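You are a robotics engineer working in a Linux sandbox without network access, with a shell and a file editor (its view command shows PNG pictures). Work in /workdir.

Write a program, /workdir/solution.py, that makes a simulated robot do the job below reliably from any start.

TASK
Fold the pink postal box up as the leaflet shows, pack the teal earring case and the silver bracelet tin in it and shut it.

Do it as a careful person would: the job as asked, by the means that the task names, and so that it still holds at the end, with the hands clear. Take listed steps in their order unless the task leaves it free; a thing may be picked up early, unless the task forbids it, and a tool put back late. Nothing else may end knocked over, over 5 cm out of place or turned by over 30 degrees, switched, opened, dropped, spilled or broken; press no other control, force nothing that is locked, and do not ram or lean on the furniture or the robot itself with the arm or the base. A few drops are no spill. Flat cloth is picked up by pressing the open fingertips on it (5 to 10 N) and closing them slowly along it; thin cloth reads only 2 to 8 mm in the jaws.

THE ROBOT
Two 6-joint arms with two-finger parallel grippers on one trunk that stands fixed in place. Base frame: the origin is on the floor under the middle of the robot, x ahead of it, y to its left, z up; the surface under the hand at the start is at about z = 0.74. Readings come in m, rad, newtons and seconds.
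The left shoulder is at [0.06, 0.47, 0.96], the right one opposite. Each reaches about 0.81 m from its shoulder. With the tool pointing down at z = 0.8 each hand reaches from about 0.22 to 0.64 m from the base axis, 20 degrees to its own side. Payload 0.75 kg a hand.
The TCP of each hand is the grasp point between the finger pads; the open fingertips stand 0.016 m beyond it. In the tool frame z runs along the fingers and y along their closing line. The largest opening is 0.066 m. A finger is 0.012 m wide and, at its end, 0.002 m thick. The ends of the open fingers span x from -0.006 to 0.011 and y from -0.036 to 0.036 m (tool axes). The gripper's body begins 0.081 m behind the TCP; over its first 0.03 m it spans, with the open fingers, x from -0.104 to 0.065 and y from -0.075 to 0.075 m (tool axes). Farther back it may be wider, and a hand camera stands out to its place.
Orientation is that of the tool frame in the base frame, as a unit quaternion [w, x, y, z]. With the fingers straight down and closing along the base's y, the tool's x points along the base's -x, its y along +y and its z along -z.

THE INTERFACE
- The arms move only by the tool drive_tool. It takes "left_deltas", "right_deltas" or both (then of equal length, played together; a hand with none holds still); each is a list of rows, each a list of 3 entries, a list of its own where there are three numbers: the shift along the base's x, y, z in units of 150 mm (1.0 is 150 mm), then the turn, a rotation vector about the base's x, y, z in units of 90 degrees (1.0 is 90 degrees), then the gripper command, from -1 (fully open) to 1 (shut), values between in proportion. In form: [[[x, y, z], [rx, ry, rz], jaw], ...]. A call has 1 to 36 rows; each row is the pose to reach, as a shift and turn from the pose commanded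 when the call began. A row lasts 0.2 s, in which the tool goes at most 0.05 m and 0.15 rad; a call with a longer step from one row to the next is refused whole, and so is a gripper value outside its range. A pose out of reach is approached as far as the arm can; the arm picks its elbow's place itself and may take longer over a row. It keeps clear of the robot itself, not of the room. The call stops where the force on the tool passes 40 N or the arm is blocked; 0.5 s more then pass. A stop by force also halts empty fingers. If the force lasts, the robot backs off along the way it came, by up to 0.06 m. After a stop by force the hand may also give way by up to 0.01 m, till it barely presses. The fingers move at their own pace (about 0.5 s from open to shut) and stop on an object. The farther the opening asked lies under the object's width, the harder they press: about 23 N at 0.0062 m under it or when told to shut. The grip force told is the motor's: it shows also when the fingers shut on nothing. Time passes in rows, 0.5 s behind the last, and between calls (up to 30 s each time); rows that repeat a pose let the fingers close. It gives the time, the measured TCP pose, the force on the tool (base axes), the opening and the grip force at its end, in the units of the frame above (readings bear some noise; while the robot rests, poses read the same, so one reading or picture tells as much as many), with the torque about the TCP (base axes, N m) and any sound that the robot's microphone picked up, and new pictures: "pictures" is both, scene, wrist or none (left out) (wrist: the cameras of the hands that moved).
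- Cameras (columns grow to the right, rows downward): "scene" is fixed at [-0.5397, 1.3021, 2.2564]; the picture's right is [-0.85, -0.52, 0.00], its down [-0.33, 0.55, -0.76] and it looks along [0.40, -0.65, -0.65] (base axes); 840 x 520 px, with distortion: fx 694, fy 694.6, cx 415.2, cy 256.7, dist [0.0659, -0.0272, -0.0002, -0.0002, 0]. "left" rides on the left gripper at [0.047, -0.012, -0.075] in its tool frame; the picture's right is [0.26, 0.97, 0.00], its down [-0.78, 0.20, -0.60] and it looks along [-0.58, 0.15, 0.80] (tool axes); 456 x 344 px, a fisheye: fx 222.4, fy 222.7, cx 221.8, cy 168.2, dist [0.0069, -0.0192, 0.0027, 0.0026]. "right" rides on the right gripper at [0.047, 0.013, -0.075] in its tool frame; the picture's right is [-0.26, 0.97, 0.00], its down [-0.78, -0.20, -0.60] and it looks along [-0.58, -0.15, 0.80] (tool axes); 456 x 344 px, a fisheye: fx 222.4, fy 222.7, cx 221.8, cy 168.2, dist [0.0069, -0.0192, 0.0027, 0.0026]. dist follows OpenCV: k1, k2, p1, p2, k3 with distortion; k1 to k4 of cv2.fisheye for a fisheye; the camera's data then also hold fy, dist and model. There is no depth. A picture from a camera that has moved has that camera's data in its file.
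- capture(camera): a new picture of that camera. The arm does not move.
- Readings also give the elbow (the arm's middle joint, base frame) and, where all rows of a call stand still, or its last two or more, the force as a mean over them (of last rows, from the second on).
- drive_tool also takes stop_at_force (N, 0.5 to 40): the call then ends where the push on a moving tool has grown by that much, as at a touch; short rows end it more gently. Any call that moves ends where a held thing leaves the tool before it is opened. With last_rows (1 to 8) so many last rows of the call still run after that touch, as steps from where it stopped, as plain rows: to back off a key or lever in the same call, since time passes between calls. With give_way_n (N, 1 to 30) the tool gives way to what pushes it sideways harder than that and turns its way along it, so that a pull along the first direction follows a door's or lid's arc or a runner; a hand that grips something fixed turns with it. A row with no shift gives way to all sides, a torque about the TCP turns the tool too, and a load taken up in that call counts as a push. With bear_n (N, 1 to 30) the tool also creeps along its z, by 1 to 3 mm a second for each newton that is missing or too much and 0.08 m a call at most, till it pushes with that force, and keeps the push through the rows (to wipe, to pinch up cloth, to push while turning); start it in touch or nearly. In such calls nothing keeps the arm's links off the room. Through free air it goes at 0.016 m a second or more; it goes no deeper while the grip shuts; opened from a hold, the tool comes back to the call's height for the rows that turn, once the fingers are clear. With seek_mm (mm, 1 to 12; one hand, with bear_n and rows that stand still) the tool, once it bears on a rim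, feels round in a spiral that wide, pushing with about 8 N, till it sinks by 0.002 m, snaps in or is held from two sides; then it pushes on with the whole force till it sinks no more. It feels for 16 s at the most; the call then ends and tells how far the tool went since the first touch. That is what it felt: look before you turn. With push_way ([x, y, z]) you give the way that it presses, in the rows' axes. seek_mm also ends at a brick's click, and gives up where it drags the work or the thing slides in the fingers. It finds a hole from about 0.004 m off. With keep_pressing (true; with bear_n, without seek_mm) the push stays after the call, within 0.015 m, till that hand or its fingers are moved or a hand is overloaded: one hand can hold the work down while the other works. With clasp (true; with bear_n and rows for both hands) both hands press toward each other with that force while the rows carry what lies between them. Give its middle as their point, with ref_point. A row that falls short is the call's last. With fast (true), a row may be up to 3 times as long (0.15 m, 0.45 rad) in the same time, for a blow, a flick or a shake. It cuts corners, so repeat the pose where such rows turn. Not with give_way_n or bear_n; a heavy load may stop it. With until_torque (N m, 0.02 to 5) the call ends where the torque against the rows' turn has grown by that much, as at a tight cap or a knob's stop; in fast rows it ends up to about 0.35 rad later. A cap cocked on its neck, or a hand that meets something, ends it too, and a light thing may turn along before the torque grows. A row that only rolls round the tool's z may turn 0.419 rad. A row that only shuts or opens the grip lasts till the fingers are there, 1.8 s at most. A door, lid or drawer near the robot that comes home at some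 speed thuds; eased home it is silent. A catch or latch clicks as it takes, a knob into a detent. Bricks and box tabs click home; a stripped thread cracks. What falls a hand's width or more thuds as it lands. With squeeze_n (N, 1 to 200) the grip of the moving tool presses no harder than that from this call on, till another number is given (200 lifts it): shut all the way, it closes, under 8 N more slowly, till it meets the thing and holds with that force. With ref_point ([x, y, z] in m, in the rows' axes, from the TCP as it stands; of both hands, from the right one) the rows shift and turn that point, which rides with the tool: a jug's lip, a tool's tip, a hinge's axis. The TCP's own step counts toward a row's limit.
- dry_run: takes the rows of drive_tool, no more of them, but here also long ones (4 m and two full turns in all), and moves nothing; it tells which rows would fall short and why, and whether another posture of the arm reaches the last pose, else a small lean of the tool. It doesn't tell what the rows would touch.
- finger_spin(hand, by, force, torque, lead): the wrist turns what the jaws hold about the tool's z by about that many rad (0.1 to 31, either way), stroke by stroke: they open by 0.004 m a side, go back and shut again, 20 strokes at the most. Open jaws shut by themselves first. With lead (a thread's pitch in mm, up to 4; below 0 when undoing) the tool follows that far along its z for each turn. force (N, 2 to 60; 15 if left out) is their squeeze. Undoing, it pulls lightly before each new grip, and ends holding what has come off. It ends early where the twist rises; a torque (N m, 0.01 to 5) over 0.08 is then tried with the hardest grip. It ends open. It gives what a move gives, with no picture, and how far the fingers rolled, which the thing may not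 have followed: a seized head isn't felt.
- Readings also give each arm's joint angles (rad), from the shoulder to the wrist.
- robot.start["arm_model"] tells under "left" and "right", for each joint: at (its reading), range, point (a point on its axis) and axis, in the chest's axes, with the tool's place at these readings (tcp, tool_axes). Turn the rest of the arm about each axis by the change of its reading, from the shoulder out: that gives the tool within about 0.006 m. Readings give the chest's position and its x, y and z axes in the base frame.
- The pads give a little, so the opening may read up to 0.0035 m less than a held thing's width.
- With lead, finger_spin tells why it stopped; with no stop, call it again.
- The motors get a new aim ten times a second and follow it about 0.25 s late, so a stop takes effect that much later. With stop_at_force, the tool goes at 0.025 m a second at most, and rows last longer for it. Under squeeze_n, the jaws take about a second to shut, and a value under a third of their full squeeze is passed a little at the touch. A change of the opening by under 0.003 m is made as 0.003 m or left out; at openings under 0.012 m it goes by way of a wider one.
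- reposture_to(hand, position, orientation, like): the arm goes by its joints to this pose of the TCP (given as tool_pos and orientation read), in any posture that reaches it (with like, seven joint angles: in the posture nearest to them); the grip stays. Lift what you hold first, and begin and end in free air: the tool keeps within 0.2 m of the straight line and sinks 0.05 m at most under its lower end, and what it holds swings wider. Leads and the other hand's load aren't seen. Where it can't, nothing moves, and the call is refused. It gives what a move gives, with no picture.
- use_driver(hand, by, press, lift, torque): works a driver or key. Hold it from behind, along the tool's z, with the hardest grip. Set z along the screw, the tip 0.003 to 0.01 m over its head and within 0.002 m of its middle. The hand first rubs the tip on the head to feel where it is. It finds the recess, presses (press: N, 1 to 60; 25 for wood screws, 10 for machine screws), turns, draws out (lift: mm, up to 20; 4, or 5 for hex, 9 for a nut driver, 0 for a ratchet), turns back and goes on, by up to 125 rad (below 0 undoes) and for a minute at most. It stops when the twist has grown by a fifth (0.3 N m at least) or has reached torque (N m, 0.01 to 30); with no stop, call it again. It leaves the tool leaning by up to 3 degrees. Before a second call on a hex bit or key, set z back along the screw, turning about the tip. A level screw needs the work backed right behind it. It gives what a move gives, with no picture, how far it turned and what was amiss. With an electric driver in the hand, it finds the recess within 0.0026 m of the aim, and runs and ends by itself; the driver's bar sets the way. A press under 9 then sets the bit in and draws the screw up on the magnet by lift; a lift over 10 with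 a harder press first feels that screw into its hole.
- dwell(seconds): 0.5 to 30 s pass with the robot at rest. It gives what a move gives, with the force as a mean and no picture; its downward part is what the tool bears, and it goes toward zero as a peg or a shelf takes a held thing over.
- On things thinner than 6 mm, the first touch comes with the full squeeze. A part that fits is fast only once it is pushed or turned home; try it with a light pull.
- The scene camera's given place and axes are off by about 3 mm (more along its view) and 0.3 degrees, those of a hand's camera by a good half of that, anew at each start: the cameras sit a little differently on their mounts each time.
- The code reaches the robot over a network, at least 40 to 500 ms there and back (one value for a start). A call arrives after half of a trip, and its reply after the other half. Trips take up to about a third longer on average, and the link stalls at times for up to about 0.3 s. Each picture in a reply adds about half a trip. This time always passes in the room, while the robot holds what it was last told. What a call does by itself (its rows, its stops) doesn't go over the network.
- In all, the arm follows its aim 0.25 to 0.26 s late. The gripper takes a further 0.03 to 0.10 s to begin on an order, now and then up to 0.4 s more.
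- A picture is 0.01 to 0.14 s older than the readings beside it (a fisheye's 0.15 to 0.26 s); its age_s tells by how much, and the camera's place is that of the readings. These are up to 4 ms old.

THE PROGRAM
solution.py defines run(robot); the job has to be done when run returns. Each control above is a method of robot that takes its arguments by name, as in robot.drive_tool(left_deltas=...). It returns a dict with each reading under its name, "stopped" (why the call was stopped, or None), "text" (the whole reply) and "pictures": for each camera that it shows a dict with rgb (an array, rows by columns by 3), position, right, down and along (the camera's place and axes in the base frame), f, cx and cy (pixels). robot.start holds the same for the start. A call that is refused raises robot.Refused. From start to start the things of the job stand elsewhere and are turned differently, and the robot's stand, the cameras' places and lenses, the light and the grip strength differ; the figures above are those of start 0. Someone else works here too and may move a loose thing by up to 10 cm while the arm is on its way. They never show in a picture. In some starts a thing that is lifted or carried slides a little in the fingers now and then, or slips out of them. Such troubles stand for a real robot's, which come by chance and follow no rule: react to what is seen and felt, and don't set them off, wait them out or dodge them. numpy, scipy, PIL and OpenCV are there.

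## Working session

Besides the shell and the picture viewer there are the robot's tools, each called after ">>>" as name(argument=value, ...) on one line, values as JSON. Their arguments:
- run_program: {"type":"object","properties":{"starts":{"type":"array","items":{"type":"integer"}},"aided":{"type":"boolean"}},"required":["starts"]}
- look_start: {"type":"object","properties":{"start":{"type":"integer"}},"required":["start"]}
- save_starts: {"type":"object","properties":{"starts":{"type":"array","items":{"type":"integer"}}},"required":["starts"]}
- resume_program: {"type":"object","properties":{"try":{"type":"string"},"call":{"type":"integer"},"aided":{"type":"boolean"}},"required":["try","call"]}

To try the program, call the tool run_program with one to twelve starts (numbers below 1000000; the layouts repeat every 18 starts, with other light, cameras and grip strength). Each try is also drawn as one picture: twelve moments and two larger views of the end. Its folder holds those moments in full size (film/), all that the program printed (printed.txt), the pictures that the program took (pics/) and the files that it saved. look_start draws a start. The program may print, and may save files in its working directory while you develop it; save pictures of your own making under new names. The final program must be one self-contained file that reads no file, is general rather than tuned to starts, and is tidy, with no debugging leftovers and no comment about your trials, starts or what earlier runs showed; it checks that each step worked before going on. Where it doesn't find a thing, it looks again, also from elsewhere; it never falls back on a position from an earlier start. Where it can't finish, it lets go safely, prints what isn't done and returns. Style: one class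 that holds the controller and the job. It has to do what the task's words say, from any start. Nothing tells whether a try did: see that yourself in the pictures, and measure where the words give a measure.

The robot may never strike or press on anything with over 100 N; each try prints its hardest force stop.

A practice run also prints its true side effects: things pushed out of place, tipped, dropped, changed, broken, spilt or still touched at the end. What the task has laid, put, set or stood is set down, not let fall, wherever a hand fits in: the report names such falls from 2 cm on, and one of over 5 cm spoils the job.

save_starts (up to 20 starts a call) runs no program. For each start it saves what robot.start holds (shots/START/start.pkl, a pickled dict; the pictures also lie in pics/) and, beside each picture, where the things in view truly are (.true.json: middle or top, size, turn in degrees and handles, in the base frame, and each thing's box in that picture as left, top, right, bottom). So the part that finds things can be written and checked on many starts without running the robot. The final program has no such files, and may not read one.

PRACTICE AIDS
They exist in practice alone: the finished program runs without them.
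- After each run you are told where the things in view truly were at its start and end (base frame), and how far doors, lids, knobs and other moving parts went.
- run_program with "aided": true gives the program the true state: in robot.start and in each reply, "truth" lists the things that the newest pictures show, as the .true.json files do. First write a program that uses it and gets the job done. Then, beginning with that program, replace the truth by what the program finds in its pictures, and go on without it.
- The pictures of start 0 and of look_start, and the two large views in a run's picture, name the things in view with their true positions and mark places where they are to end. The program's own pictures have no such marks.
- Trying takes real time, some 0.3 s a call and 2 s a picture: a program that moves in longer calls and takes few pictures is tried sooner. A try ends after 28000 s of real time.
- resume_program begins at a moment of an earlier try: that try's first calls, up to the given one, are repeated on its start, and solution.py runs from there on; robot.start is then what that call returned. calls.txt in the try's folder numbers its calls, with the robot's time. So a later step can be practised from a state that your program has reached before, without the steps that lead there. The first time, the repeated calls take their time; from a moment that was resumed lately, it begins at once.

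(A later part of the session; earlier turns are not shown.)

```bash
cd /workdir && cat src/b_arm.py src/c_plan.py
```

```text
class BoxPacker:
    def __init__(self, robot):
        self.robot, self.now = robot, robot.start
        chest, model = np.array(self.now['chest position']), robot.start['arm_model']
        self.shoulder = {h: chest + model[h]['point'][1] for h in HANDS}
        self.limits = np.array(model['right']['range'])[JOINTS]
        self.bounds = np.maximum(self.limits[:, 0] + .02, [-9, -9, BEND + .3, -9, .15, -9]), self.limits[:, 1] - .02
        self.mount = {h: inv(self.reading(h)) @ camera_pose(self.now['pictures'][h]) for h in HANDS}
        self.cmd = {h: self.reading(h) for h in HANDS}       # pose last sent to the robot
        self.aim = {h: self.joints(h) for h in HANDS}        # joint angles that it was meant to give
        self.width = {h: OPEN for h in HANDS}
        self.push = {h: np.zeros(3) for h in HANDS}
        self.bias = {h: np.zeros(6) for h in HANDS}
        self.lag = {h: np.zeros(6) for h in HANDS}
        self.calib = {h: np.zeros(20) for h in HANDS}        # joint offsets, sag, arm's foot, camera's seat
        self.held = {h: False for h in HANDS}                # whether a hand holds the box down
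        self.load, self.clicks = None, 0
        self.sightings, self.lens, self.blocks, self.desk, self.pad = [], {}, {}, None, None
        self.items, self.packed = {}, {}                     # poses in the base frame; in the box frame once packed
        self.box, self.angles = pose(), {name: 0. for name in LINKS}
        self.loose = {}                                      # creases worked since they were seen: least and most angle
        self.former = dict(self.angles)                      # the angles before the step in hand
        self.locked = {}                                     # creases that the tabs hold, and their angles
        self.peaks = {}                                      # how far creases were bent over
        self.mishaps = {h: [] for h in HANDS}                # poses (box frame) in which the step in hand went wrong

    # ---------------------------------------------------------------- kinematics

    def call(self, name, **args):
        try:
            reply = getattr(self.robot, name)(**args)
        except self.robot.Refused as refusal:
            raise Stuck(f'refused: {refusal}') from None
        if 'left_tool_pos' in reply:
            self.now = reply
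        self.clicks += sum(line.count('click') for line in reply['text'].splitlines() if 'heard' in line)
        return reply

    def reading(self, h):
        q = self.now[h + '_orientation']
        return pose(self.now[h + '_tool_pos'], Rotation.from_quat([*q[1:], q[0]]).as_matrix())

    def joints(self, h):
        return np.array(self.now[h + '_joint angles'])[JOINTS]

    def fk(self, h, q):
        s = SIDE[h]
        Rz = rot(EZ * s * q[0])
        a, b = q[1] + BEND, q[1] + q[2]
        wrist = Rz @ [UPPER * np.sin(a) + FORE * np.sin(b), 0, UPPER * np.cos(a) + FORE * np.cos(b)]
        R = Rz @ rot(EY * b) @ rot(EZ * s * q[3]) @ rot(EY * q[4]) @ rot(EZ * s * q[5])
        return pose(self.shoulder[h] + wrist + HAND * R[:, 2], R)

    def ik(self, h, T):
        """Joint angles for an array of poses; the elbow stops at straight where they are too far."""
        w = T[..., :3, 3] - HAND * T[..., :3, 2] - self.shoulder[h]
        c = np.clip(((w * w).sum(-1) - UPPER ** 2 - FORE ** 2) / (2 * UPPER * FORE), -1, 1)
        elbow = np.arccos(c)
        a = np.arctan2(np.hypot(w[..., 0], w[..., 1]), w[..., 2]) - np.arctan2(FORE * np.sin(elbow), UPPER + FORE * c)
        yaw = np.arctan2(w[..., 1], w[..., 0])
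        cy, sy, cb, sb = np.cos(yaw), np.sin(yaw), np.cos(a + elbow), np.sin(a + elbow)
        forearm = np.stack([cy * cb, sy * cb, -sb, -sy, cy, 0 * cy, cy * sb, sy * sb, cb], -1)
        W = forearm.reshape(yaw.shape + (3, 3)) @ T[..., :3, :3]
        s = SIDE[h]
        return np.stack([s * yaw, a - BEND, elbow + BEND, s * np.arctan2(W[..., 1, 2], W[..., 0, 2]),
                         np.arccos(np.clip(W[..., 2, 2], -1, 1)), s * np.arctan2(W[..., 2, 1], -W[..., 2, 0])], -1)

    def jacobian(self, h, q):
        """Motion of the fingertips per joint, a row each."""
        tip = apply(self.fk(h, q), EZ * TIP)
        return np.array([apply(self.fk(h, q + 1e-4 * e), EZ * TIP) - tip for e in np.eye(6)]) / 1e-4

    def true_pose(self, h, q, c=None):
        c = self.calib[h] if c is None else c
        reach = UPPER * np.sin(q[1] + BEND) + FORE * np.sin(q[1] + q[2])
        sag = np.array([0, c[6] * (reach - .5), c[7] * (np.sin(q[1] + q[2]) - .8), 0, 0, 0])
        S = pose(self.shoulder[h])
        return S @ nudge(c[8:14]) @ inv(S) @ self.fk(h, q + c[:6] + sag)

    def tool(self, h):
        """Where the tool truly is now."""
        q = self.joints(h)
        return shifted(self.true_pose(h, q), gap(self.reading(h), self.fk(h, q)))

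    def solve(self, h, T):
        """Joint readings at which the tool truly is at T."""
        q = self.ik(h, T)
        for _ in range(2):
            q = self.ik(h, shifted(T, gap(self.fk(h, q), self.true_pose(h, q))))
        return q

    def nearest(self, h, T, start):
        """The posture for T that follows on another. Near a joint's end or a straight wrist, the orientation gives."""
        def errors(q):
            return np.r_[gap(self.true_pose(h, q) @ pose(EZ * TIP), T @ pose(EZ * TIP)) / np.repeat([.001, .03], 3), 3 * (q - start)]

        q, (low, high) = self.solve(h, T), self.bounds + np.array([[.06], [-.06]])
        if (np.abs(q - start) < 1.5).all() and (np.clip(q, low, high) == q).all():
            return q
        return least_squares(errors, np.clip(start, low + .01, high - .01), bounds=(low, high), max_nfev=20).x

    @staticmethod
    def sag(q):
        """The command beyond q that bears the arm's weight."""
        b = q[1] + q[2]
        hand = np.sin(b) * np.cos(q[4]) + np.cos(b) * np.sin(q[4]) * np.cos(q[3])
        shoulder = .042 * UPPER * np.sin(q[1] + BEND) + .0135 * np.sin(b) + .004 * hand
        return -np.array([0, shoulder, .0095 * np.sin(b) + .002 * hand, 0, .004 * hand, 0])

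    # ---------------------------------------------------------------- motion

    def rows_for(self, h, steps):
        """Commands that lead through steps of (joints, opening, push) in spite of sag and friction."""
        rows, last = [], self.cmd[h]
        for i, (q, width, push) in enumerate(steps):
            step = q - self.aim[h]
            share = np.clip(np.abs(step) / .002, 0, 1)
            self.lag[h] = self.lag[h] * (1 - share) + share * np.sign(step) * BAND
            resting = i == len(steps) - 1 and i > 1 and steps[i - 2][0] is q
            load = self.jacobian(h, q) @ push / STIFF if push.any() else 0
            T = self.fk(h, np.clip(q + self.lag[h] * (not resting) + self.sag(q) + self.bias[h] + load, *self.bounds))
            d = gap(T, last)
            n = int(max(np.linalg.norm(d[:3]) / .049, np.linalg.norm(d[3:]) / .147)) + 1
            rows += [(shifted(last, d * j / n), width) for j in range(1, n + 1)]
            last, self.aim[h], self.push[h] = T, q, push
        return rows

    def send(self, tracks, **options):
        """One call that plays rows of (commanded pose, opening)."""
        for h, rows in tracks.items():
            deltas = [(gap(T, self.cmd[h]), width) for T, width in rows]
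            options[h + '_deltas'] = [[(d[:3] / .15).tolist(), (d[3:] / (np.pi / 2)).tolist(),
                                       float(np.clip(1 - 2 * width / OPEN, -1, 1))] for d, width in deltas]
            self.cmd[h], self.width[h] = rows[-1]
        reply = self.call('drive_tool', **options)
        short = re.search(r'row (\d+):.*short by', reply['text'])
        if reply['stopped']:
            self.cmd = {h: self.reading(h) for h in HANDS}
        elif short:
            self.cmd.update({h: rows[int(short[1]) - 1][0] for h, rows in tracks.items()})
            raise Stuck('the arm fell short')
        return reply

    def play(self, tracks, **options):
        """Drive one or both arms through their steps."""
        tracks = {h: self.rows_for(h, steps) for h, steps in tracks.items()}
        while True:
            n = min(36, max(map(len, tracks.values())))
            before, last = dict(self.cmd), all(len(rows) <= n for rows in tracks.values())
            reply = self.send({h: (rows + rows[-1:] * n)[:n] for h, rows in tracks.items()}, **(options if last else {}))
            stopped = reply['stopped'] or ''
            if 'left the tool' in stopped and not self.load:
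                row = int(re.search(r'row (\d+)', stopped)[1])
                self.command({**before, **{h: rows[min(row, len(rows)) - 1][0] for h, rows in tracks.items()}})
                tracks = {h: rows[row:] or rows[-1:] for h, rows in tracks.items()}
            elif stopped:
                raise Stuck(stopped)
            elif last:
                return reply
            else:
                tracks = {h: rows[n:] or rows[-1:] for h, rows in tracks.items()}

    def line(self, h, ways, speed):
        """Steps along straight lines through ways of (true pose, opening, push)."""
        steps, q, last = [], self.aim[h], (self.true_pose(h, self.aim[h]), self.width[h], self.push[h])
        for T, width, push in ways:
            d = gap(T, last[0])
            n = int(max(np.linalg.norm(d[:3]) / (speed * .2), np.linalg.norm(d[3:]) / min(.12, speed * 2),
                        abs(width - last[1]) / (speed * .4))) + 1
            for t in np.arange(1, n + 1) / n:
                q = self.nearest(h, shifted(last[0], d * t), q)
                steps.append((q, last[1] + t * (width - last[1]), last[2] + t * (push - last[2])))
            last = T, width, push
        return steps

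    def follow(self, h, ways, speed=.08, rest=2, **options):
        steps = self.line(h, ways, speed)
        return self.play({h: steps + steps[-1:] * rest}, **options)

    def move(self, h, T, speed=.08, width=None, push=(0, 0, 0), **options):
        return self.follow(h, [(T, self.width[h] if width is None else width, np.array(push, float))], speed, **options)

    def swing(self, h, postures, width=None):
        """Steps through postures by the joints."""
        qs = [self.aim[h]]
        for q in postures:
            q0 = qs[-1]
            n = int((np.abs(q - q0) / [.12, .12, .12, .14, .14, .2]).max()) + 2
            qs += [q0 + (q - q0) * (1 - np.cos(np.pi * i / n)) / 2 for i in range(1, n + 1)]
        steps = [(q, self.width[h] if width is None else width, np.zeros(3)) for q in qs[1:]]
        return steps + steps[-1:] * 2

    def command(self, poses):
        """Go to both hands' commanded poses by the robot's own means, which makes them known; a stop voids both."""
        for _ in range(4):
            for h, T in poses.items():
                if self.call('reposture_to', hand=h, position=T[:3, 3].tolist(), like=np.insert(self.ik(h, T), 2, 0).tolist(),
                             orientation=np.roll(Rotation.from_matrix(T[:3, :3]).as_quat(), 1).tolist())['stopped']:
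                    self.cmd = {h: self.reading(h) for h in HANDS}
                    break
                self.cmd[h] = T
            else:
                return
        raise Stuck('the arms keep stopping')

    def sync(self, postures):
        for h, q in postures.items():
            self.aim[h], self.lag[h], self.bias[h], self.push[h] = q, np.zeros(6), np.zeros(6), np.zeros(3)
        self.command({h: self.fk(h, q + self.sag(q)) for h, q in postures.items()})

    def settle(self, h, tol=1 * MM, tries=2):
        """In free air: correct what the arm is still off its aim."""
        q = self.aim[h]
        for _ in range(tries):
            if np.linalg.norm(gap(self.fk(h, q), self.reading(h))[:3]) < tol:
                break
            at = self.ik(h, self.reading(h))
            self.bias[h] = np.clip(self.bias[h] + (q - at) * np.abs(self.lag[h] / BAND), -.02, .02)
            self.aim[h] = at
            self.play({h: [(q, self.width[h], np.zeros(3))] * 3})
        if np.linalg.norm(gap(self.fk(h, q), self.reading(h))[:3]) > 8 * MM:
            raise Stuck('the hand does not get to its place')


    # ---------------------------------------------------------------- planning

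    def balls(self, h, T, width):
        """Middles and radii of the balls that stand for hand and forearm at an array of poses."""
        hand, q = hand_balls(T, width), self.ik(h, T)
        yaw, a = SIDE[h] * q[..., 0], q[..., 1] + BEND
        elbow = self.shoulder[h] + UPPER * np.stack([np.cos(yaw) * np.sin(a), np.sin(yaw) * np.sin(a), np.cos(a)], -1)
        wrist = hand[..., -1:, :]
        forearm = wrist + np.array([[.18], [.36], [.55]]) * (elbow[..., None, :] - wrist)
        return np.concatenate([hand, forearm], -2), np.r_[BALLS[:, 3], .04, .04, .04]

    def room_clearance(self, P, r):
        """Least distance of the balls from the robot's platform, the arms' feet and the things that stand about."""
        d = np.minimum(box_distance(P, *PLATFORM), box_distance(np.abs(P) - self.shoulder['left'], *ARM_FOOT)) - .012
        for T, low, high in self.blocks.values():
            d = np.minimum(d, box_distance(apply(inv(T), P), low, high))
        return (d - r).min(-1)

    def off_desk(self, P):
        """How far points lie outside the desk, as far as that is known."""
        return np.maximum(0, (P[..., :2] @ self.desk[:, :2].T + self.desk[:, 2]).max(-1))

    def posture_cost(self, q):
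        """Zero for easy postures; grows toward full stretch, a straight wrist and the joints' ends."""
        room = (np.minimum(q - self.limits[:, 0], self.limits[:, 1] - q) * [1, 2.5, 1, 1, 1, 1]).min(-1)
        return (np.maximum(0, .95 - q[..., 2]) / .3) ** 4 + (np.maximum(0, .7 - q[..., 4]) / .2) ** 4 \
            + (np.maximum(0, .35 - room) / .15) ** 4

    def task(self, paths, costs, widths, states, touching):
        """Of N paths of K poses (box frame), those that keep clear of the card in its K states.
        Balls nearer to the tip than 'touching' may meet it."""
        far, picks = BALLS[:, 2] < TIP - touching, np.arange(len(paths))
        P, card = hand_balls(paths, widths)[..., far, :], np.ones(len(paths))
        for k, state in enumerate(states):
            card = np.minimum(card, card_clearance(P[picks, k % len(widths)], BALLS[far, 3], {**self.angles, **state}))
            total = costs[picks] + (np.maximum(0, .006 - card) / .005) ** 2
            picks, card, total = (a[total < total.min() + 6] for a in (picks, card, total))
        return Task(paths[picks], total, widths, picks)

    def holds(self, spots, states=({},), height=CARD):
        """Ways to press the shut fingers down on the card at spots (x, y in mm, cost)."""
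        grid = np.array(list(product(range(len(spots)), (10, 22, 34, 44, 54), range(0, 360, 20), range(0, 360, 45))))
        spot = np.array(spots, float)[grid[:, 0]]
        R = turn(EZ, grid[:, 2]) @ turn(-EY, grid[:, 1]) @ DOWN @ turn(EZ, grid[:, 3])
        T = by_tip(np.c_[spot[:, :2] * MM, np.full(len(spot), height)], R)
        return self.task(T[:, None], spot[:, 2] + (grid[:, 1] / 55) ** 2, np.zeros(1), states, .012)._replace(presses=True)

    def stretch(self, h, box, task):
        """What each path asks of the arm; pressing beside the desk costs extra, and so do poses that went wrong."""
        T = box @ task.paths
        q = self.ik(h, T)
        cost = task.costs + self.posture_cost(q).max(1) + 100 * (np.abs(np.diff(q, axis=1)) > 2).any((1, 2))
        if task.presses:
            cost += (self.off_desk(apply(T[:, -1], EZ * TIP)) / .008) ** 2
        for U in self.mishaps[h]:
            cost += 2.5 * np.exp(-(((task.paths - U) * [1.6, 1.6, 1.6, 5]) ** 2).sum((2, 3)).min(1))
        return cost

    def ranked(self, h, box, task):
        """The task's paths that suit hand h, best first, and their costs."""
        cost = self.stretch(h, box, task)
        i = np.argsort(cost)[:900]
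        room = self.room_clearance(*self.balls(h, box @ task.paths[i], task.widths)).min(1)
        cost = cost[i] + (np.maximum(0, .02 - room) / .01) ** 2
        return i[np.argsort(cost)], np.sort(cost)

    def crowding(self, h, T, widths, g, U, width):
        """Cost of hand h's N paths against hand g's M poses."""
        (A, ra), (B, rb) = self.balls(h, T, widths), self.balls(g, U, width)
        return (np.maximum(0, .035 - apart(A.reshape(len(A), -1, 3), np.tile(ra, A.shape[1]), B, rb)) / .01) ** 2

    def choose(self, box, task, *partners):
        """The best hand and path for a task, with the other hand's paths for its parts in it."""
        plans = []
        for h in task.hands:
            (top, cost), g, others = (a[:40] for a in self.ranked(h, box, task)), OTHER[h], []
            for partner in partners if cost[0] < 20 else ():
                fair, other = (np.r_[a[:40], a[40:700:6]] for a in self.ranked(g, box, partner))
                total = other + (0 if partner.coupling is None else partner.coupling[top][:, fair]) \
                    + self.crowding(h, box @ task.paths[top], task.widths, g, box @ partner.paths[fair, -1], partner.widths[-1])
                cost, others = cost + total.min(1), others + [fair[total.argmin(1)]]
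            i = cost.argmin()
            plans.append(Plan(cost[i], h, top[i], [picks[i] for picks in others]))
        return min(plans)

    def places(self):
        """Where the box can be slid to, as steps (x, y, yaw), and what it costs to do the task there."""
        turns = np.radians(np.arange(-72, 73, 12)) if self.handles() else [0.]
        steps = np.array(list(product(np.arange(-.18, .19, .02), np.arange(-.3, .31, .03), turns)))
        rim = np.concatenate([apply(f, o) for f, o in zip(panel_frames(self.angles).values(), FINE_OUTLINES)])[::2]
        cost = 1.5 + np.hypot(*steps[:, :2].T) / .2 + np.abs(steps[:, 2]) / 1.2
        cost += (self.off_desk(apply(slid(self.box, steps), oblong(0, .02, .12, .14))).max(1) / .012) ** 2
        steps, cost = steps[cost < 6], cost[cost < 6]
        least = min(.015, self.room_clearance(apply(self.box, rim), 0) - .002)
        for share in (1, .7, .4, .15):
            clear = self.room_clearance(apply(slid(self.box, steps * share), rim), 0) > (.015 if share == 1 else least)
            steps, cost = steps[clear], cost[clear]
        return steps, cost

    def better_place(self, limit, task, partners):
        """A step of the box after which the task costs less than the limit, the step counted."""
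        steps, way = self.places()
        boxes, best = slid(self.box, steps), None
        few = [t._replace(paths=t.paths[i], costs=t.costs[i]) for t in (task, *partners)
               for i in [np.arange(len(t.costs))[::len(t.costs) // (250 // len(t.widths)) + 1]]]
        guess = np.array([min(sum(self.stretch(g, box, t).min() for g, t in zip((h, OTHER[h], OTHER[h]), few))
                              for h in task.hands) for box in boxes])
        excess = np.zeros(len(steps))
        for _ in range(min(20, len(steps))):
            i = np.argmin(guess + way + excess)
            if guess[i] + way[i] + excess[i] > limit + .5:
                break
            cost = self.choose(boxes[i], task, *partners).cost
            if cost + way[i] < limit and self.choose(self.box, self.carrying(steps[i])).cost < 6:
                limit, best = cost + way[i], steps[i]
            excess = np.maximum(excess, min(cost - guess[i], 6) * np.exp(-(((steps - steps[i]) / [.05, .07, .3]) ** 2).sum(1)))
            excess[i] = np.inf
        return best

    def arrange(self, task, *partners):
        """Plan a task; first slide the box to where the hands get at it well."""
        plan = self.choose(self.box, task, *partners)
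        for _ in range(4):
            step = self.better_place(min(plan.cost, 14), task, partners) if plan.cost > max(3, 1 + 2 * len(partners)) else None
            if step is None:
                break
            self.slide(step)
            plan = self.choose(self.box, task, *partners)
        self.note('plan', plan)
        if plan.cost > 12:
            raise Stuck('no way for the hands to get at the box')
        return plan

    def route(self, h, goal, width=None):
        """Steps through free air to a posture, round the box and the other arm."""
        here, widest, g = self.aim[h], max(self.width[h], width or 0), OTHER[h]
        B, rb = self.balls(g, self.true_pose(g, self.aim[g])[None], self.width[g])

        def drawn(q, up, back):
            A = self.true_pose(h, q)
            return self.nearest(h, pose(EZ * up + back * unit((self.shoulder[h] - A[:3, 3]) * [1, 1, 0])) @ A, q)

        best = (np.inf,)
        for extra, via in enumerate([[]] + [[drawn(here, *d), drawn(goal, *d)] for d in ((.05, .03), (.1, .12), (.16, .05))]
                                    + [[drawn(here, .1, .03), PARK, drawn(goal, .1, .03)]]):
            steps = self.swing(h, via + [goal], width)
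            qs = np.array([step[0] for step in steps])
            P, r = self.balls(h, np.array([self.true_pose(h, q) for q in qs]), widest)
            d = np.array([self.room_clearance(P, r), card_clearance(apply(inv(self.box), P), r, self.angles) - .03 * bool(self.load),
                          apart(P, r, B, rb)[:, 0] - .01])
            lack = np.minimum(np.minimum(d[:, 0], d[:, -1]), .025) - d.min(1)
            cost = .2 * extra + (max(0, lack.max()) / .008) ** 2 + 10 * (qs[:, 4].min() < .35)
            if cost < best[0]:
                best = cost, steps
            if best[0] < .2 * extra + .2:
                break
        self.note('route', best[0])
        return best[1]

    def travel(self, h, T, width=None, **options):
        self.let_go(h)
        g = OTHER[h]
        if not self.push[g].any() and self.crowding(h, raised(T, np.array([[0], [-.07]]))[None], self.width[h], g, self.tool(g)[None], self.width[g])[0, 0] > .3:
            self.park(g)
        return self.play({h: self.route(h, self.solve(h, T), width)}, **options)

    def park(self, h):
        self.let_go(h)
        if np.abs(self.aim[h] - PARK).max() > .1:
            self.play({h: self.route(h, PARK)})

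    def let_go(self, h):
        if self.held[h]:
            self.held[h] = False
            T = self.true_pose(h, self.aim[h])
            self.follow(h, [(raised(T, up), 0., np.zeros(3)) for up in (.002, .012, .08)], rest=0)

    def hold(self, h, U, force):
        """Press the box on the table with the shut fingers, at a pose in the box frame."""
        self.travel(h, raised(self.box @ U, .08), 0., pictures='wrist')
        self.look(h)
        T = self.box @ U
        self.move(h, raised(T, .008))
        self.settle(h, 2 * MM)
        self.follow(h, [(T, 0., np.zeros(3))] * 2 + [(T, 0., -force * EZ)], .03, 3)
        self.held[h] = True
```

```bash
cd /workdir && sed -n 133,218p src/a_head.py; cat src/d_fold.py
```

```text
def by_tip(P, R, y=0.):
    """Tool pose that has the lower corner of the fingertip at tool y on the point P."""
    x = (4.5 - 5.5 * np.tanh(8 * R[..., 2, 0])) * MM
    return pose(P - R[..., 0] * x[..., None] - R[..., 1] * np.asarray(y)[..., None] - R[..., 2] * TIP, R)


def crease(name):
    """Frame of a panel in the flat blank: x out from its crease, y along it."""
    _, point, out, _ = PANELS[name]
    u = np.r_[out, 0.]
    return pose(np.r_[np.array(point) * MM, CARD / 2], np.column_stack([u, np.cross(EZ, u), EZ]))


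NAMES = list(PANELS)
CREASES = {name: crease(name) for name in PANELS}
OUTLINES = {name: apply(inv(CREASES[name]), np.c_[np.array(p[3]) * MM, np.zeros(len(p[3]))])[:, :2]
            for name, p in PANELS.items()}
LINKS = {name: inv(CREASES[p[0]]) @ CREASES[name] for name, p in PANELS.items() if p[0]}


def panel_frames(angles):
    """Frames of all panels in the box frame, for fold angles in degrees."""
    frames = {'floor': CREASES['floor']}
    for name, link in LINKS.items():
        frames[name] = frames[PANELS[name][0]] @ link @ pose(R=rot(-EY * np.radians(angles.get(name, 0))))
    return frames


def box_distance(P, low, high):
    """Signed distance from points to a block that is square to the axes."""
    d = np.maximum(low - P, P - high)
    return np.sqrt((np.maximum(d, 0) ** 2).sum(-1)) + np.minimum(d.max(-1), 0)


def hand_balls(T, width):
    return apply(T, BALLS[:, :3] + np.multiply.outer(np.asarray(width) / 2, BALLS[:, 4:] * EY))


def card_clearance(P, r, angles):
    """Least distance of balls (box frame) from the table and the panels that stand up."""
    d = P[..., 2] - CARD
    for name, frame in panel_frames(angles).items():
        if frame[2, 2] < .999 or frame[2, 3] > CARD:
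            low, high = np.r_[OUTLINES[name].min(0), -CARD / 2], np.r_[OUTLINES[name].max(0), CARD / 2]
            d = np.minimum(d, box_distance(apply(inv(frame), P), low, high))
    return (d - r).min(-1)


def apart(A, ra, B, rb):
    """Least distances between each of the sets of balls A and each of B."""
    flat, ra, out = np.float32(B).reshape(-1, 3), np.float32(ra)[:, None], []
    for a in np.float32(A):
        d2 = (a * a).sum(1)[:, None] + (flat * flat).sum(1) - 2 * a @ flat.T
        out.append(((np.sqrt(np.maximum(d2, 0)) - ra).min(0).reshape(len(B), -1) - rb).min(1))
    return np.array(out)


class Stroke:
    """The family of hand poses that work across one crease; 'pick' narrows it down to one."""

    def __init__(self, frame, stations, ramps, leans=range(-45, 46, 15)):
        self.frame, self.pick, self.offset, self.ramp, self.width = frame, slice(None), np.zeros(2), 0., OPEN / MM
        self.grid = np.array(list(product(stations, ramps, leans, (1, -1))), float)
        station, ramp, lean, _ = self.grid.T
        self.costs = ((ramp - ramps[0]) / 12) ** 2 + (lean / 45) ** 2 + ((station - np.mean(stations)) / 80) ** 2

    @property
    def y(self):
        return self.grid[self.pick, 3] * self.width * MM / 2

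    def at(self, out, up, ramp=None, width=None, push=(0, 0), finger=1, station=0., depth=0.):
        """Way with the tip of the outer (1) or inner (-1) finger at a place, in mm from the crease."""
        (place, own, lean, flip), width = self.grid[self.pick].T, self.width if width is None else width
        R = turn(EY, own + (self.ramp if ramp is None else ramp)) @ turn(EZ, -90 * flip) @ DOWN @ turn(EY, -lean * flip)
        P = np.stack(np.broadcast_arrays(out + self.offset[0], place + station, up + self.offset[1]), -1) + depth * R[..., 2]
        T = self.frame @ by_tip(P * MM, R, finger * flip * width * MM / 2)
        return T, width * MM, self.frame[:3, :3] @ (push[0], 0, push[1])

    def arc(self, angle, radius, inward=0., along=0., lower=0.):
        """Way on a circle round the crease, with a push toward the crease and along the circle."""
        c, s = np.cos(np.radians(angle)), np.sin(np.radians(angle))
        return self.at(radius * c, radius * s - lower, push=(-inward * c - along * s, -inward * s + along * c))


    # ---------------------------------------------------------------- folding

    def run_stroke(self, h, ways, speed=.06, rest=2):
        """Follow ways of (pose, opening, push) that are given in the box frame."""
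        return self.follow(h, [(self.box @ T, width, self.box[:3, :3] @ push) for T, width, push in ways], speed, rest)

    def stroke_task(self, stroke, ways, states, touching):
        return self.task(np.stack([way[0] for way in ways], 1), stroke.costs, np.array([way[1] for way in ways]), states, touching)

    def begin(self, stroke, marks, states, touching, spots, force=22, askew=0., later=()):
        """Plan a stroke, hold the box down with one hand, and bring the other over the first mark.
        The plan leaves room for the holding hand's later tasks."""
        task, holds = self.stroke_task(stroke, [mark() for mark in marks], states, touching), self.holds(spots, states)
        along = apply(inv(stroke.frame) @ holds.paths[:, 0], EZ * TIP)[:, 1] / MM
        coupling = askew * (np.float32(along - stroke.grid[task.picks, :1]) / 35) ** 2
        plan = self.arrange(task, holds._replace(coupling=coupling), *later)
        h, stroke.pick = plan.hand, task.picks[plan.path]
        self.note('stroke', stroke.grid[stroke.pick], holds.paths[plan.others[0], 0])
        self.hold(OTHER[h], holds.paths[plan.others[0], 0], force)
        T, width, _ = marks[0]()
        self.travel(h, self.box @ raised(T, .07), width, pictures='wrist')
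        self.look(h)
        return h

    def peak(self, name, angle, goal, first):
        """How far to bend a crease over: a second time by as much more as it sprang back too far."""
        return self.peaks[name] + np.clip((goal - angle) / .65, 0, 18) if name in self.peaks else first

    def bent(self, *names):
        return sum(self.angles[name] for name in names)

    def handles(self):
        """The walls that the box can be taken by."""
        return ['front'] if self.locked else [name for name in ('side+', 'side-') if self.angles[name] > 70]

    def carrying(self, step):
        """Ways to slide the box by a step: by a wall that stands or, while it is flat, under a fingertip."""
        strokes = {wall: Stroke(CREASES[wall], (-30, 0, 30), (0, 10, -10)) for wall in self.handles()}
        ways = [stroke.at(-3.4 if wall == 'front' else 35 / np.tan(np.radians(self.angles[wall])), 42, finger=0, depth=16)[0]
                for wall, stroke in strokes.items()]
        grips = self.task(np.concatenate(ways)[:, None], np.concatenate([stroke.costs for stroke in strokes.values()]),
                          np.array([.04]), [{}], .06) if ways else self.holds([(0, 30, 0)])
        moves = inv(slid(self.box)) @ slid(self.box, np.outer(np.linspace(0, 1, 5), step))
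        return grips._replace(paths=moves @ grips.paths, widths=np.resize(grips.widths, 5))

    def slide(self, step):
        task = self.carrying(step)
        plan = self.choose(self.box, task)
        h, path = plan.hand, task.paths[plan.path]
        self.note('slide', plan, step)
        self.park(OTHER[h])
        if self.handles():
            self.travel(h, self.box @ raised(path[0], .06), .04, pictures='wrist')
            self.look(h)
            self.move(h, self.box @ path[0])
            self.settle(h, 2 * MM)
            self.move(h, self.box @ path[0], .1, 0., rest=4)
            path = raised(self.box @ path, .002)
            self.follow(h, [(T, 0., np.zeros(3)) for T in path], .07)
            self.box = slid(self.box, step)
            self.follow(h, [(T, .04, np.zeros(3)) for T in (path[-1], path[-1], raised(path[-1], .07))], .1)
        else:
            self.hold(h, path[0], 10)
            self.follow(h, [(T, 0., -10 * EZ) for T in self.box @ path], .05)
            self.box = slid(self.box, step)
        self.inspect(.012)

    def tip(self, h, stroke):
        """Where the working fingertip is, in mm out from the stroke's crease and up."""
        T = inv(self.box @ stroke.frame) @ self.tool(h)
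        return (T[:3, 3] - by_tip(np.zeros(3), T[:3, :3], stroke.y)[:3, 3])[::2] / MM

    def lift_edge(self, h, stroke, edge, peak, room, force):
        """Set a fingertip down beside the edge of flat card, push on that edge and take it up by friction."""
        stroke.offset = np.zeros(2)
        self.run_stroke(h, [stroke.at(edge + room, 8)])
        self.settle(h)
        self.run_stroke(h, [stroke.at(edge + room, -1.5), stroke.at(edge + room, -1.5, push=(0, -4))], .02, 3)
        stroke.offset[1] = np.clip(self.tip(h, stroke)[1] + 1.5, -2.5, 2.5)
        self.run_stroke(h, [stroke.at(edge, -1.5, push=(-force, -2))], .01, 3)
        stroke.offset[0] = np.clip(self.tip(h, stroke)[0] + 1 - edge, -4, 4)
        self.note('edge', stroke.offset.round(1), force)
        self.run_stroke(h, [stroke.arc(a, edge, force + a / 30, min(a / 6, 2.2), 1.5) for a in np.linspace(0, peak, 16)], .04, 0)
        self.show('lift', h, stroke.y)
        self.run_stroke(h, [stroke.arc(peak, edge + 20), stroke.arc(20, edge + 24)])

    def prise(self, h, stroke, names, length, peak):
        """Lift flat card till it stays up far enough for a finger to get under it."""
        for room, force, more in ((5, 9, 0), (8, 12, 3), (5, 7, 6), (7, 10, 10)):
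            if self.bent(*names) < 12:
                self.loose.update({name: (0, 60 / len(names)) for name in names})
                self.angles.update({name: peak / 3 / len(names) for name in names})
                self.lift_edge(h, stroke, length, peak + more, room, force)
                self.look(h)
        if self.bent(*names) < 12:
            raise Stuck('the card does not come up')

    def fold_flap(self, name, stations, spots, goal, first):
        """Fold a flap over so far that it springs back to the goal."""
        length, start = OUTLINES[name][:, 0].max() / MM, self.angles[name]
        stroke, peak = Stroke(CREASES[name], stations, (10, 17, 3)), self.peak(name, start, goal, first)
        angles = np.maximum([0, 45, 90, (90 + peak) / 2, peak], start - 22)
        h = self.begin(stroke, [lambda a=a: stroke.arc(a, length - 12 * (a > angles[0])) for a in angles],
                       [{name: max(a, start)} for a in angles], .08, spots, 26, len(stations) > 1)
        self.prise(h, stroke, [name], length, 75)
        low = max(self.angles[name] - 22, 3)
        self.loose.update({name: (0, 110)}, **{ear: (-45, 0) for ear in LINKS if PANELS[ear][0] == name and 'ear' in ear})
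        self.run_stroke(h, [stroke.arc(low, length + 12)])
        self.run_stroke(h, [stroke.arc(low, length - 4), stroke.arc(low + 9, length - 13), stroke.arc(low + 27, length - 16)], .04, 0)
        over, lead = [stroke.arc(a, length - 12) for a in np.linspace(max(50, low + 30), peak, 8)], 0
        self.run_stroke(h, over, .08, 6)
        for _ in range(4):
            out, up = self.tip(h, stroke) - stroke.offset
            reached = np.degrees(np.arctan2(up, out)) % 360 + 1.5
            self.note('reached', round(reached), round(lead))
            self.show('over', h, stroke.y)
            if reached > peak - 1.5 or lead == 14:
                break
            lead = min(lead + .7 * (peak - reached), 14)
            self.run_stroke(h, [stroke.arc(peak + lead, length - 12)], .08, 6)
        if reached < peak - 3:
            self.call('dwell', seconds=20)      # a crease also sets with time
        self.peaks[name], self.angles[name] = reached, goal
        self.run_stroke(h, [stroke.arc(peak + lead, length - 12)] * 8 + over[::-1] + [stroke.arc(50, length + 20), stroke.arc(70, length + 60)], .12, 0)

    def fold_ear(self, name, goal, first):
        """Grip an ear from above and turn it about its crease till it lies on its side wall."""
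        wall = PANELS[name][0]
        stroke = Stroke(panel_frames({**self.angles, name: 0})[name], (0,), (0,), (-24, -16, -8, 0, 8, 16))
        up = np.sign(stroke.frame[2, 1])

        def grip(angle, width=0., height=0., side=self.angles[wall]):
            _, _, lean, flip = stroke.grid[stroke.pick].T
            R = turn(EZ, up * lean) @ turn(EX, 90 * up) @ turn(EZ, 90 + 90 * flip)
            T = pose(np.array([40, up * (8 + height), 0]) * MM - R @ np.array([4.5 * MM, 0, TIP]), R)
            return panel_frames({wall: side, name: angle})[name] @ T, width * MM, np.zeros(3)

        start = self.angles[name]
        peak = self.peak(name, start, goal, first)
        marks = np.linspace(start, peak, 6)
        h = self.begin(stroke, [lambda a=a: grip(a, 36 * (a == start)) for a in marks], [{name: a} for a in marks], .06,
                       [(x, y, 0) for x in (-50, -25, 0, 25, 50) for y in (-30, 0, 30)], 16)
        self.loose[name] = (start, 110)
        self.run_stroke(h, [grip(start, 36, 30), grip(start, 36)], .1)
        self.settle(h, 2 * MM)
        self.run_stroke(h, [grip(start)], .1, 4)
        self.show('grip', h)
        over = [grip(a, side=min(self.angles[wall], 88)) for a in np.linspace(start, peak, 12)]
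        self.run_stroke(h, over[:7], .1, 0)
        for _ in range(2):
            self.run_stroke(h, over[7:], .1, 10)
            self.show('over', h)
            self.run_stroke(h, over[:6:-1], .1, 0)
        self.peaks[name], self.angles[name] = peak, goal
        self.run_stroke(h, [grip(goal + 4, side=93)], .1)
        self.run_stroke(h, [grip(goal + 4, 20, up, 91) for up in (0, 60)], .1, 0)

    def lift_inner(self):
        """Lift the inner wall's edge off the table; it bends at the two creases of the wall's top."""
        stroke = Stroke(CREASES['top'] @ pose(3.5 * MM * EX), (-8, 0, 8), (10, 17, 3))
        h = self.begin(stroke, [lambda a=a: stroke.arc(a, 59.6) for a in (0, 60)], [{}, {'top': 60}], .08, FLOOR_BACK, 26, 1)
        self.prise(h, stroke, ['top', 'inner'], 59.6, 60)

    def presses(self):
        """Ways to press on the front wall's top; the soft arm is commanded well below it."""
        task = self.holds(WALL_TOP, [ROLLED], .062)
        return task._replace(paths=np.concatenate([raised(task.paths, -.05), task.paths], 1), widths=np.zeros(2))

    def roll_front(self):
        """Push the front wall upright, roll the inner wall over the ears and pinch it to the slots."""
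        stroke = Stroke(CREASES['front'], (-30, -15, 0, 15, 30), (0,))

        def behind(angle, radius, ramp, width):
            """Way with the inner fingertip on a circle round the front wall's crease."""
            return stroke.at(radius * np.cos(np.radians(angle)), radius * np.sin(np.radians(angle)), ramp, width, finger=-1)

        if self.bent('front', 'top', 'inner') < 85:
            bent = self.bent('top', 'inner')
            low, reach = max(self.angles['front'] + bent / 2 - 9, 1), 120 * np.cos(np.radians(bent + 15) / 2) - 13
            lead = [partial(behind, *p) for p in ((low, reach + 30, 40, 0), (low, reach + 11, 40, 0), (low + 8, reach + 4, 40, 0))]
            lead += [partial(behind, a, reach, 44, np.clip(a - 30, 0, 54)) for a in np.linspace(low + 20, 100, 7)]
            lead += [partial(stroke.at, -29, 90, 42, 54, finger=-1)]
            states, marks = [{}, {'front': 50}, {'front': 90}], lead[:1] + lead[5::4]
        else:
            lead = [partial(stroke.at, *p) for p in ((115, 30, 45, 56), (52, 29, 45, 58), (42, 31, 45, 52), (33, 36, 45, 46), (18, 45, 42, 48))]
            states, marks = [{}, {'front': 55}, {'front': 60}], lead[:1] + lead[1::2]
        roll = [partial(stroke.at, *p) for p in ((2, 47, 35, 54), (2, 48, 35, 39), (2, 52, 38, 26), (2, 43, 36, 25, (0, -6)),
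                                                 (2, 35, 35, 25, (0, -8)), (2, 24, 18, 28), (2, 8, 0, 28))]
        states += [{'front': 90, 'top': top, 'inner': inner} for top, inner in ((25, 45), (45, 45), (90, 45), (90, 70))]
        presses = self.presses()
        h = self.begin(stroke, marks + roll[::2], states, .085, FLOOR_BACK, later=[presses])
        self.loose.update(front=(0, 90), inner=(10, 90), top=(10, 90))
        self.run_stroke(h, [lead[0]()])
        self.settle(h, 2 * MM)
        for way in lead[1:] + roll:
            self.run_stroke(h, [way()], .05, 1)
            self.show('roll', h, stroke.y)
        self.lock_tabs(h, stroke, presses)

    def pinch_front(self):
        """Take up an inner wall that stays rolled in but is not locked."""
        stroke, presses = Stroke(CREASES['front'], (-30, -15, 0, 15, 30), (0,)), self.presses()
        marks = [partial(stroke.at, 14, up, 0, 40) for up in (45, 10)]
        h = self.begin(stroke, marks, [{}, {}], .085, FLOOR_BACK, later=[presses])
        self.run_stroke(h, [mark() for mark in marks])
        self.lock_tabs(h, stroke, presses)

    def lock_tabs(self, h, stroke, presses):
        """Hand h pinches the inner wall to the front wall; the other presses on their top till both tabs click."""
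        g = OTHER[h]
        self.loose = {}
        self.angles.update(ROLLED)
        for width in (7, 0, 0):
            if self.now[h + '_grip_width'] > .0105:
                self.run_stroke(h, [stroke.at(2, 8, 0, 24), stroke.at(-3.4, 15, 0, width, (0, 3))], .03, 4)
                self.show('pinch', h)
        self.run_stroke(h, [stroke.at(-3.4, 14, 0, self.width[h] / MM)], .03, 3)
        if self.now[h + '_grip_width'] < .012:
            here = Task((inv(self.box) @ self.tool(h))[None, None], np.zeros(1), np.full(1, .01), None, [h])
            plan = self.choose(self.box, here, presses)
            U = presses.paths[plan.others[0], -1]
            self.note('stroke', [plan.cost], U)
            self.let_go(g)
            self.push[h] = -EZ / 2
            self.travel(g, raised(self.box @ U, .06), 0., pictures='wrist')
            self.look(g)
            for shift in (0, 2, -2):
                T = self.box @ pose(shift * MM * EY) @ U
                self.move(g, raised(T, .008))
                self.settle(g)
                if self.bear_down(g, T, (6, 11)):
                    self.run_stroke(h, [stroke.at(-3.4, 14, 0, 15)], .1, 4)
                    self.bear_down(g, T, (15, 15, 20, 25))
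                self.follow(g, [(raised(T, up), 0., np.zeros(3)) for up in (.002, .012)], .05)
                if self.clicks > 1:
                    break
            self.move(g, raised(T, .08))
        if self.clicks > 1:
            self.locked = ROLLED
        else:
            self.loose.update(front=(40, 90), inner=(10, 90), top=(10, 90))
        self.run_stroke(h, [stroke.at(*p) for p in ((4, 16, 0, 28), (4, 32, 2, 52), (6, 46, 19, 60), (30, 50, 40, 66), (70, 60, 40, 66), (90, 110, 30, 66))], .07, 0)

    def bear_down(self, h, T, forces):
        """Press harder and harder till the tabs are home; False if the finger slips off."""
        for force in forces:
            if self.clicks < 2 and np.linalg.norm(self.now[h + '_contact_force']) < 30 and self.tool(h)[2, 3] > T[2, 3] - .007:
                self.move(h, T, .02, push=-force * EZ)
                self.show('pinch', h)
        return self.tool(h)[2, 3] > T[2, 3] - .007

    def raise_back(self):
        """Grip the lid's flap and pull the back wall upright by it."""
        stroke = Stroke(CREASES['back'], (-20, 0, 20), (0,), (-25, -12, 0, 12, 25))
        flap = self.angles['flap']

        def grip(back, width=0., up=0.):
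            a, bent = np.radians(back), flap + 15 - back / 2
            return stroke.at(171.3 * np.cos(a), 171.3 * np.sin(a), 90 - back - bent, width, finger=0, depth=-16 - up)

        marks = (0, 30, 55, 78)
        h = self.begin(stroke, [lambda a=a: grip(a, 50 * (a == 0)) for a in marks], [{'back': a} for a in marks], .08,
                       [(x, y, 0) for x in (-30, 0, 30) for y in (-10, 10)], 16)
        self.loose.update(back=(0, 50), lid=(0, 20), flap=(30, 70))
        self.run_stroke(h, [grip(0, 50, 45), grip(0, 50)], .1)
        self.settle(h, 2 * MM)
        self.run_stroke(h, [grip(0)], .1, 4)
        self.run_stroke(h, [grip(a) for a in np.linspace(0, 80, 12)], .08, 8)
        self.show('up', h)
        self.run_stroke(h, [grip(a) for a in np.linspace(70, 38, 4)], .08, 0)
        self.run_stroke(h, [grip(38, 30), grip(38, 30, 60)], .1, 0)
        self.angles['back'] = 28.
```

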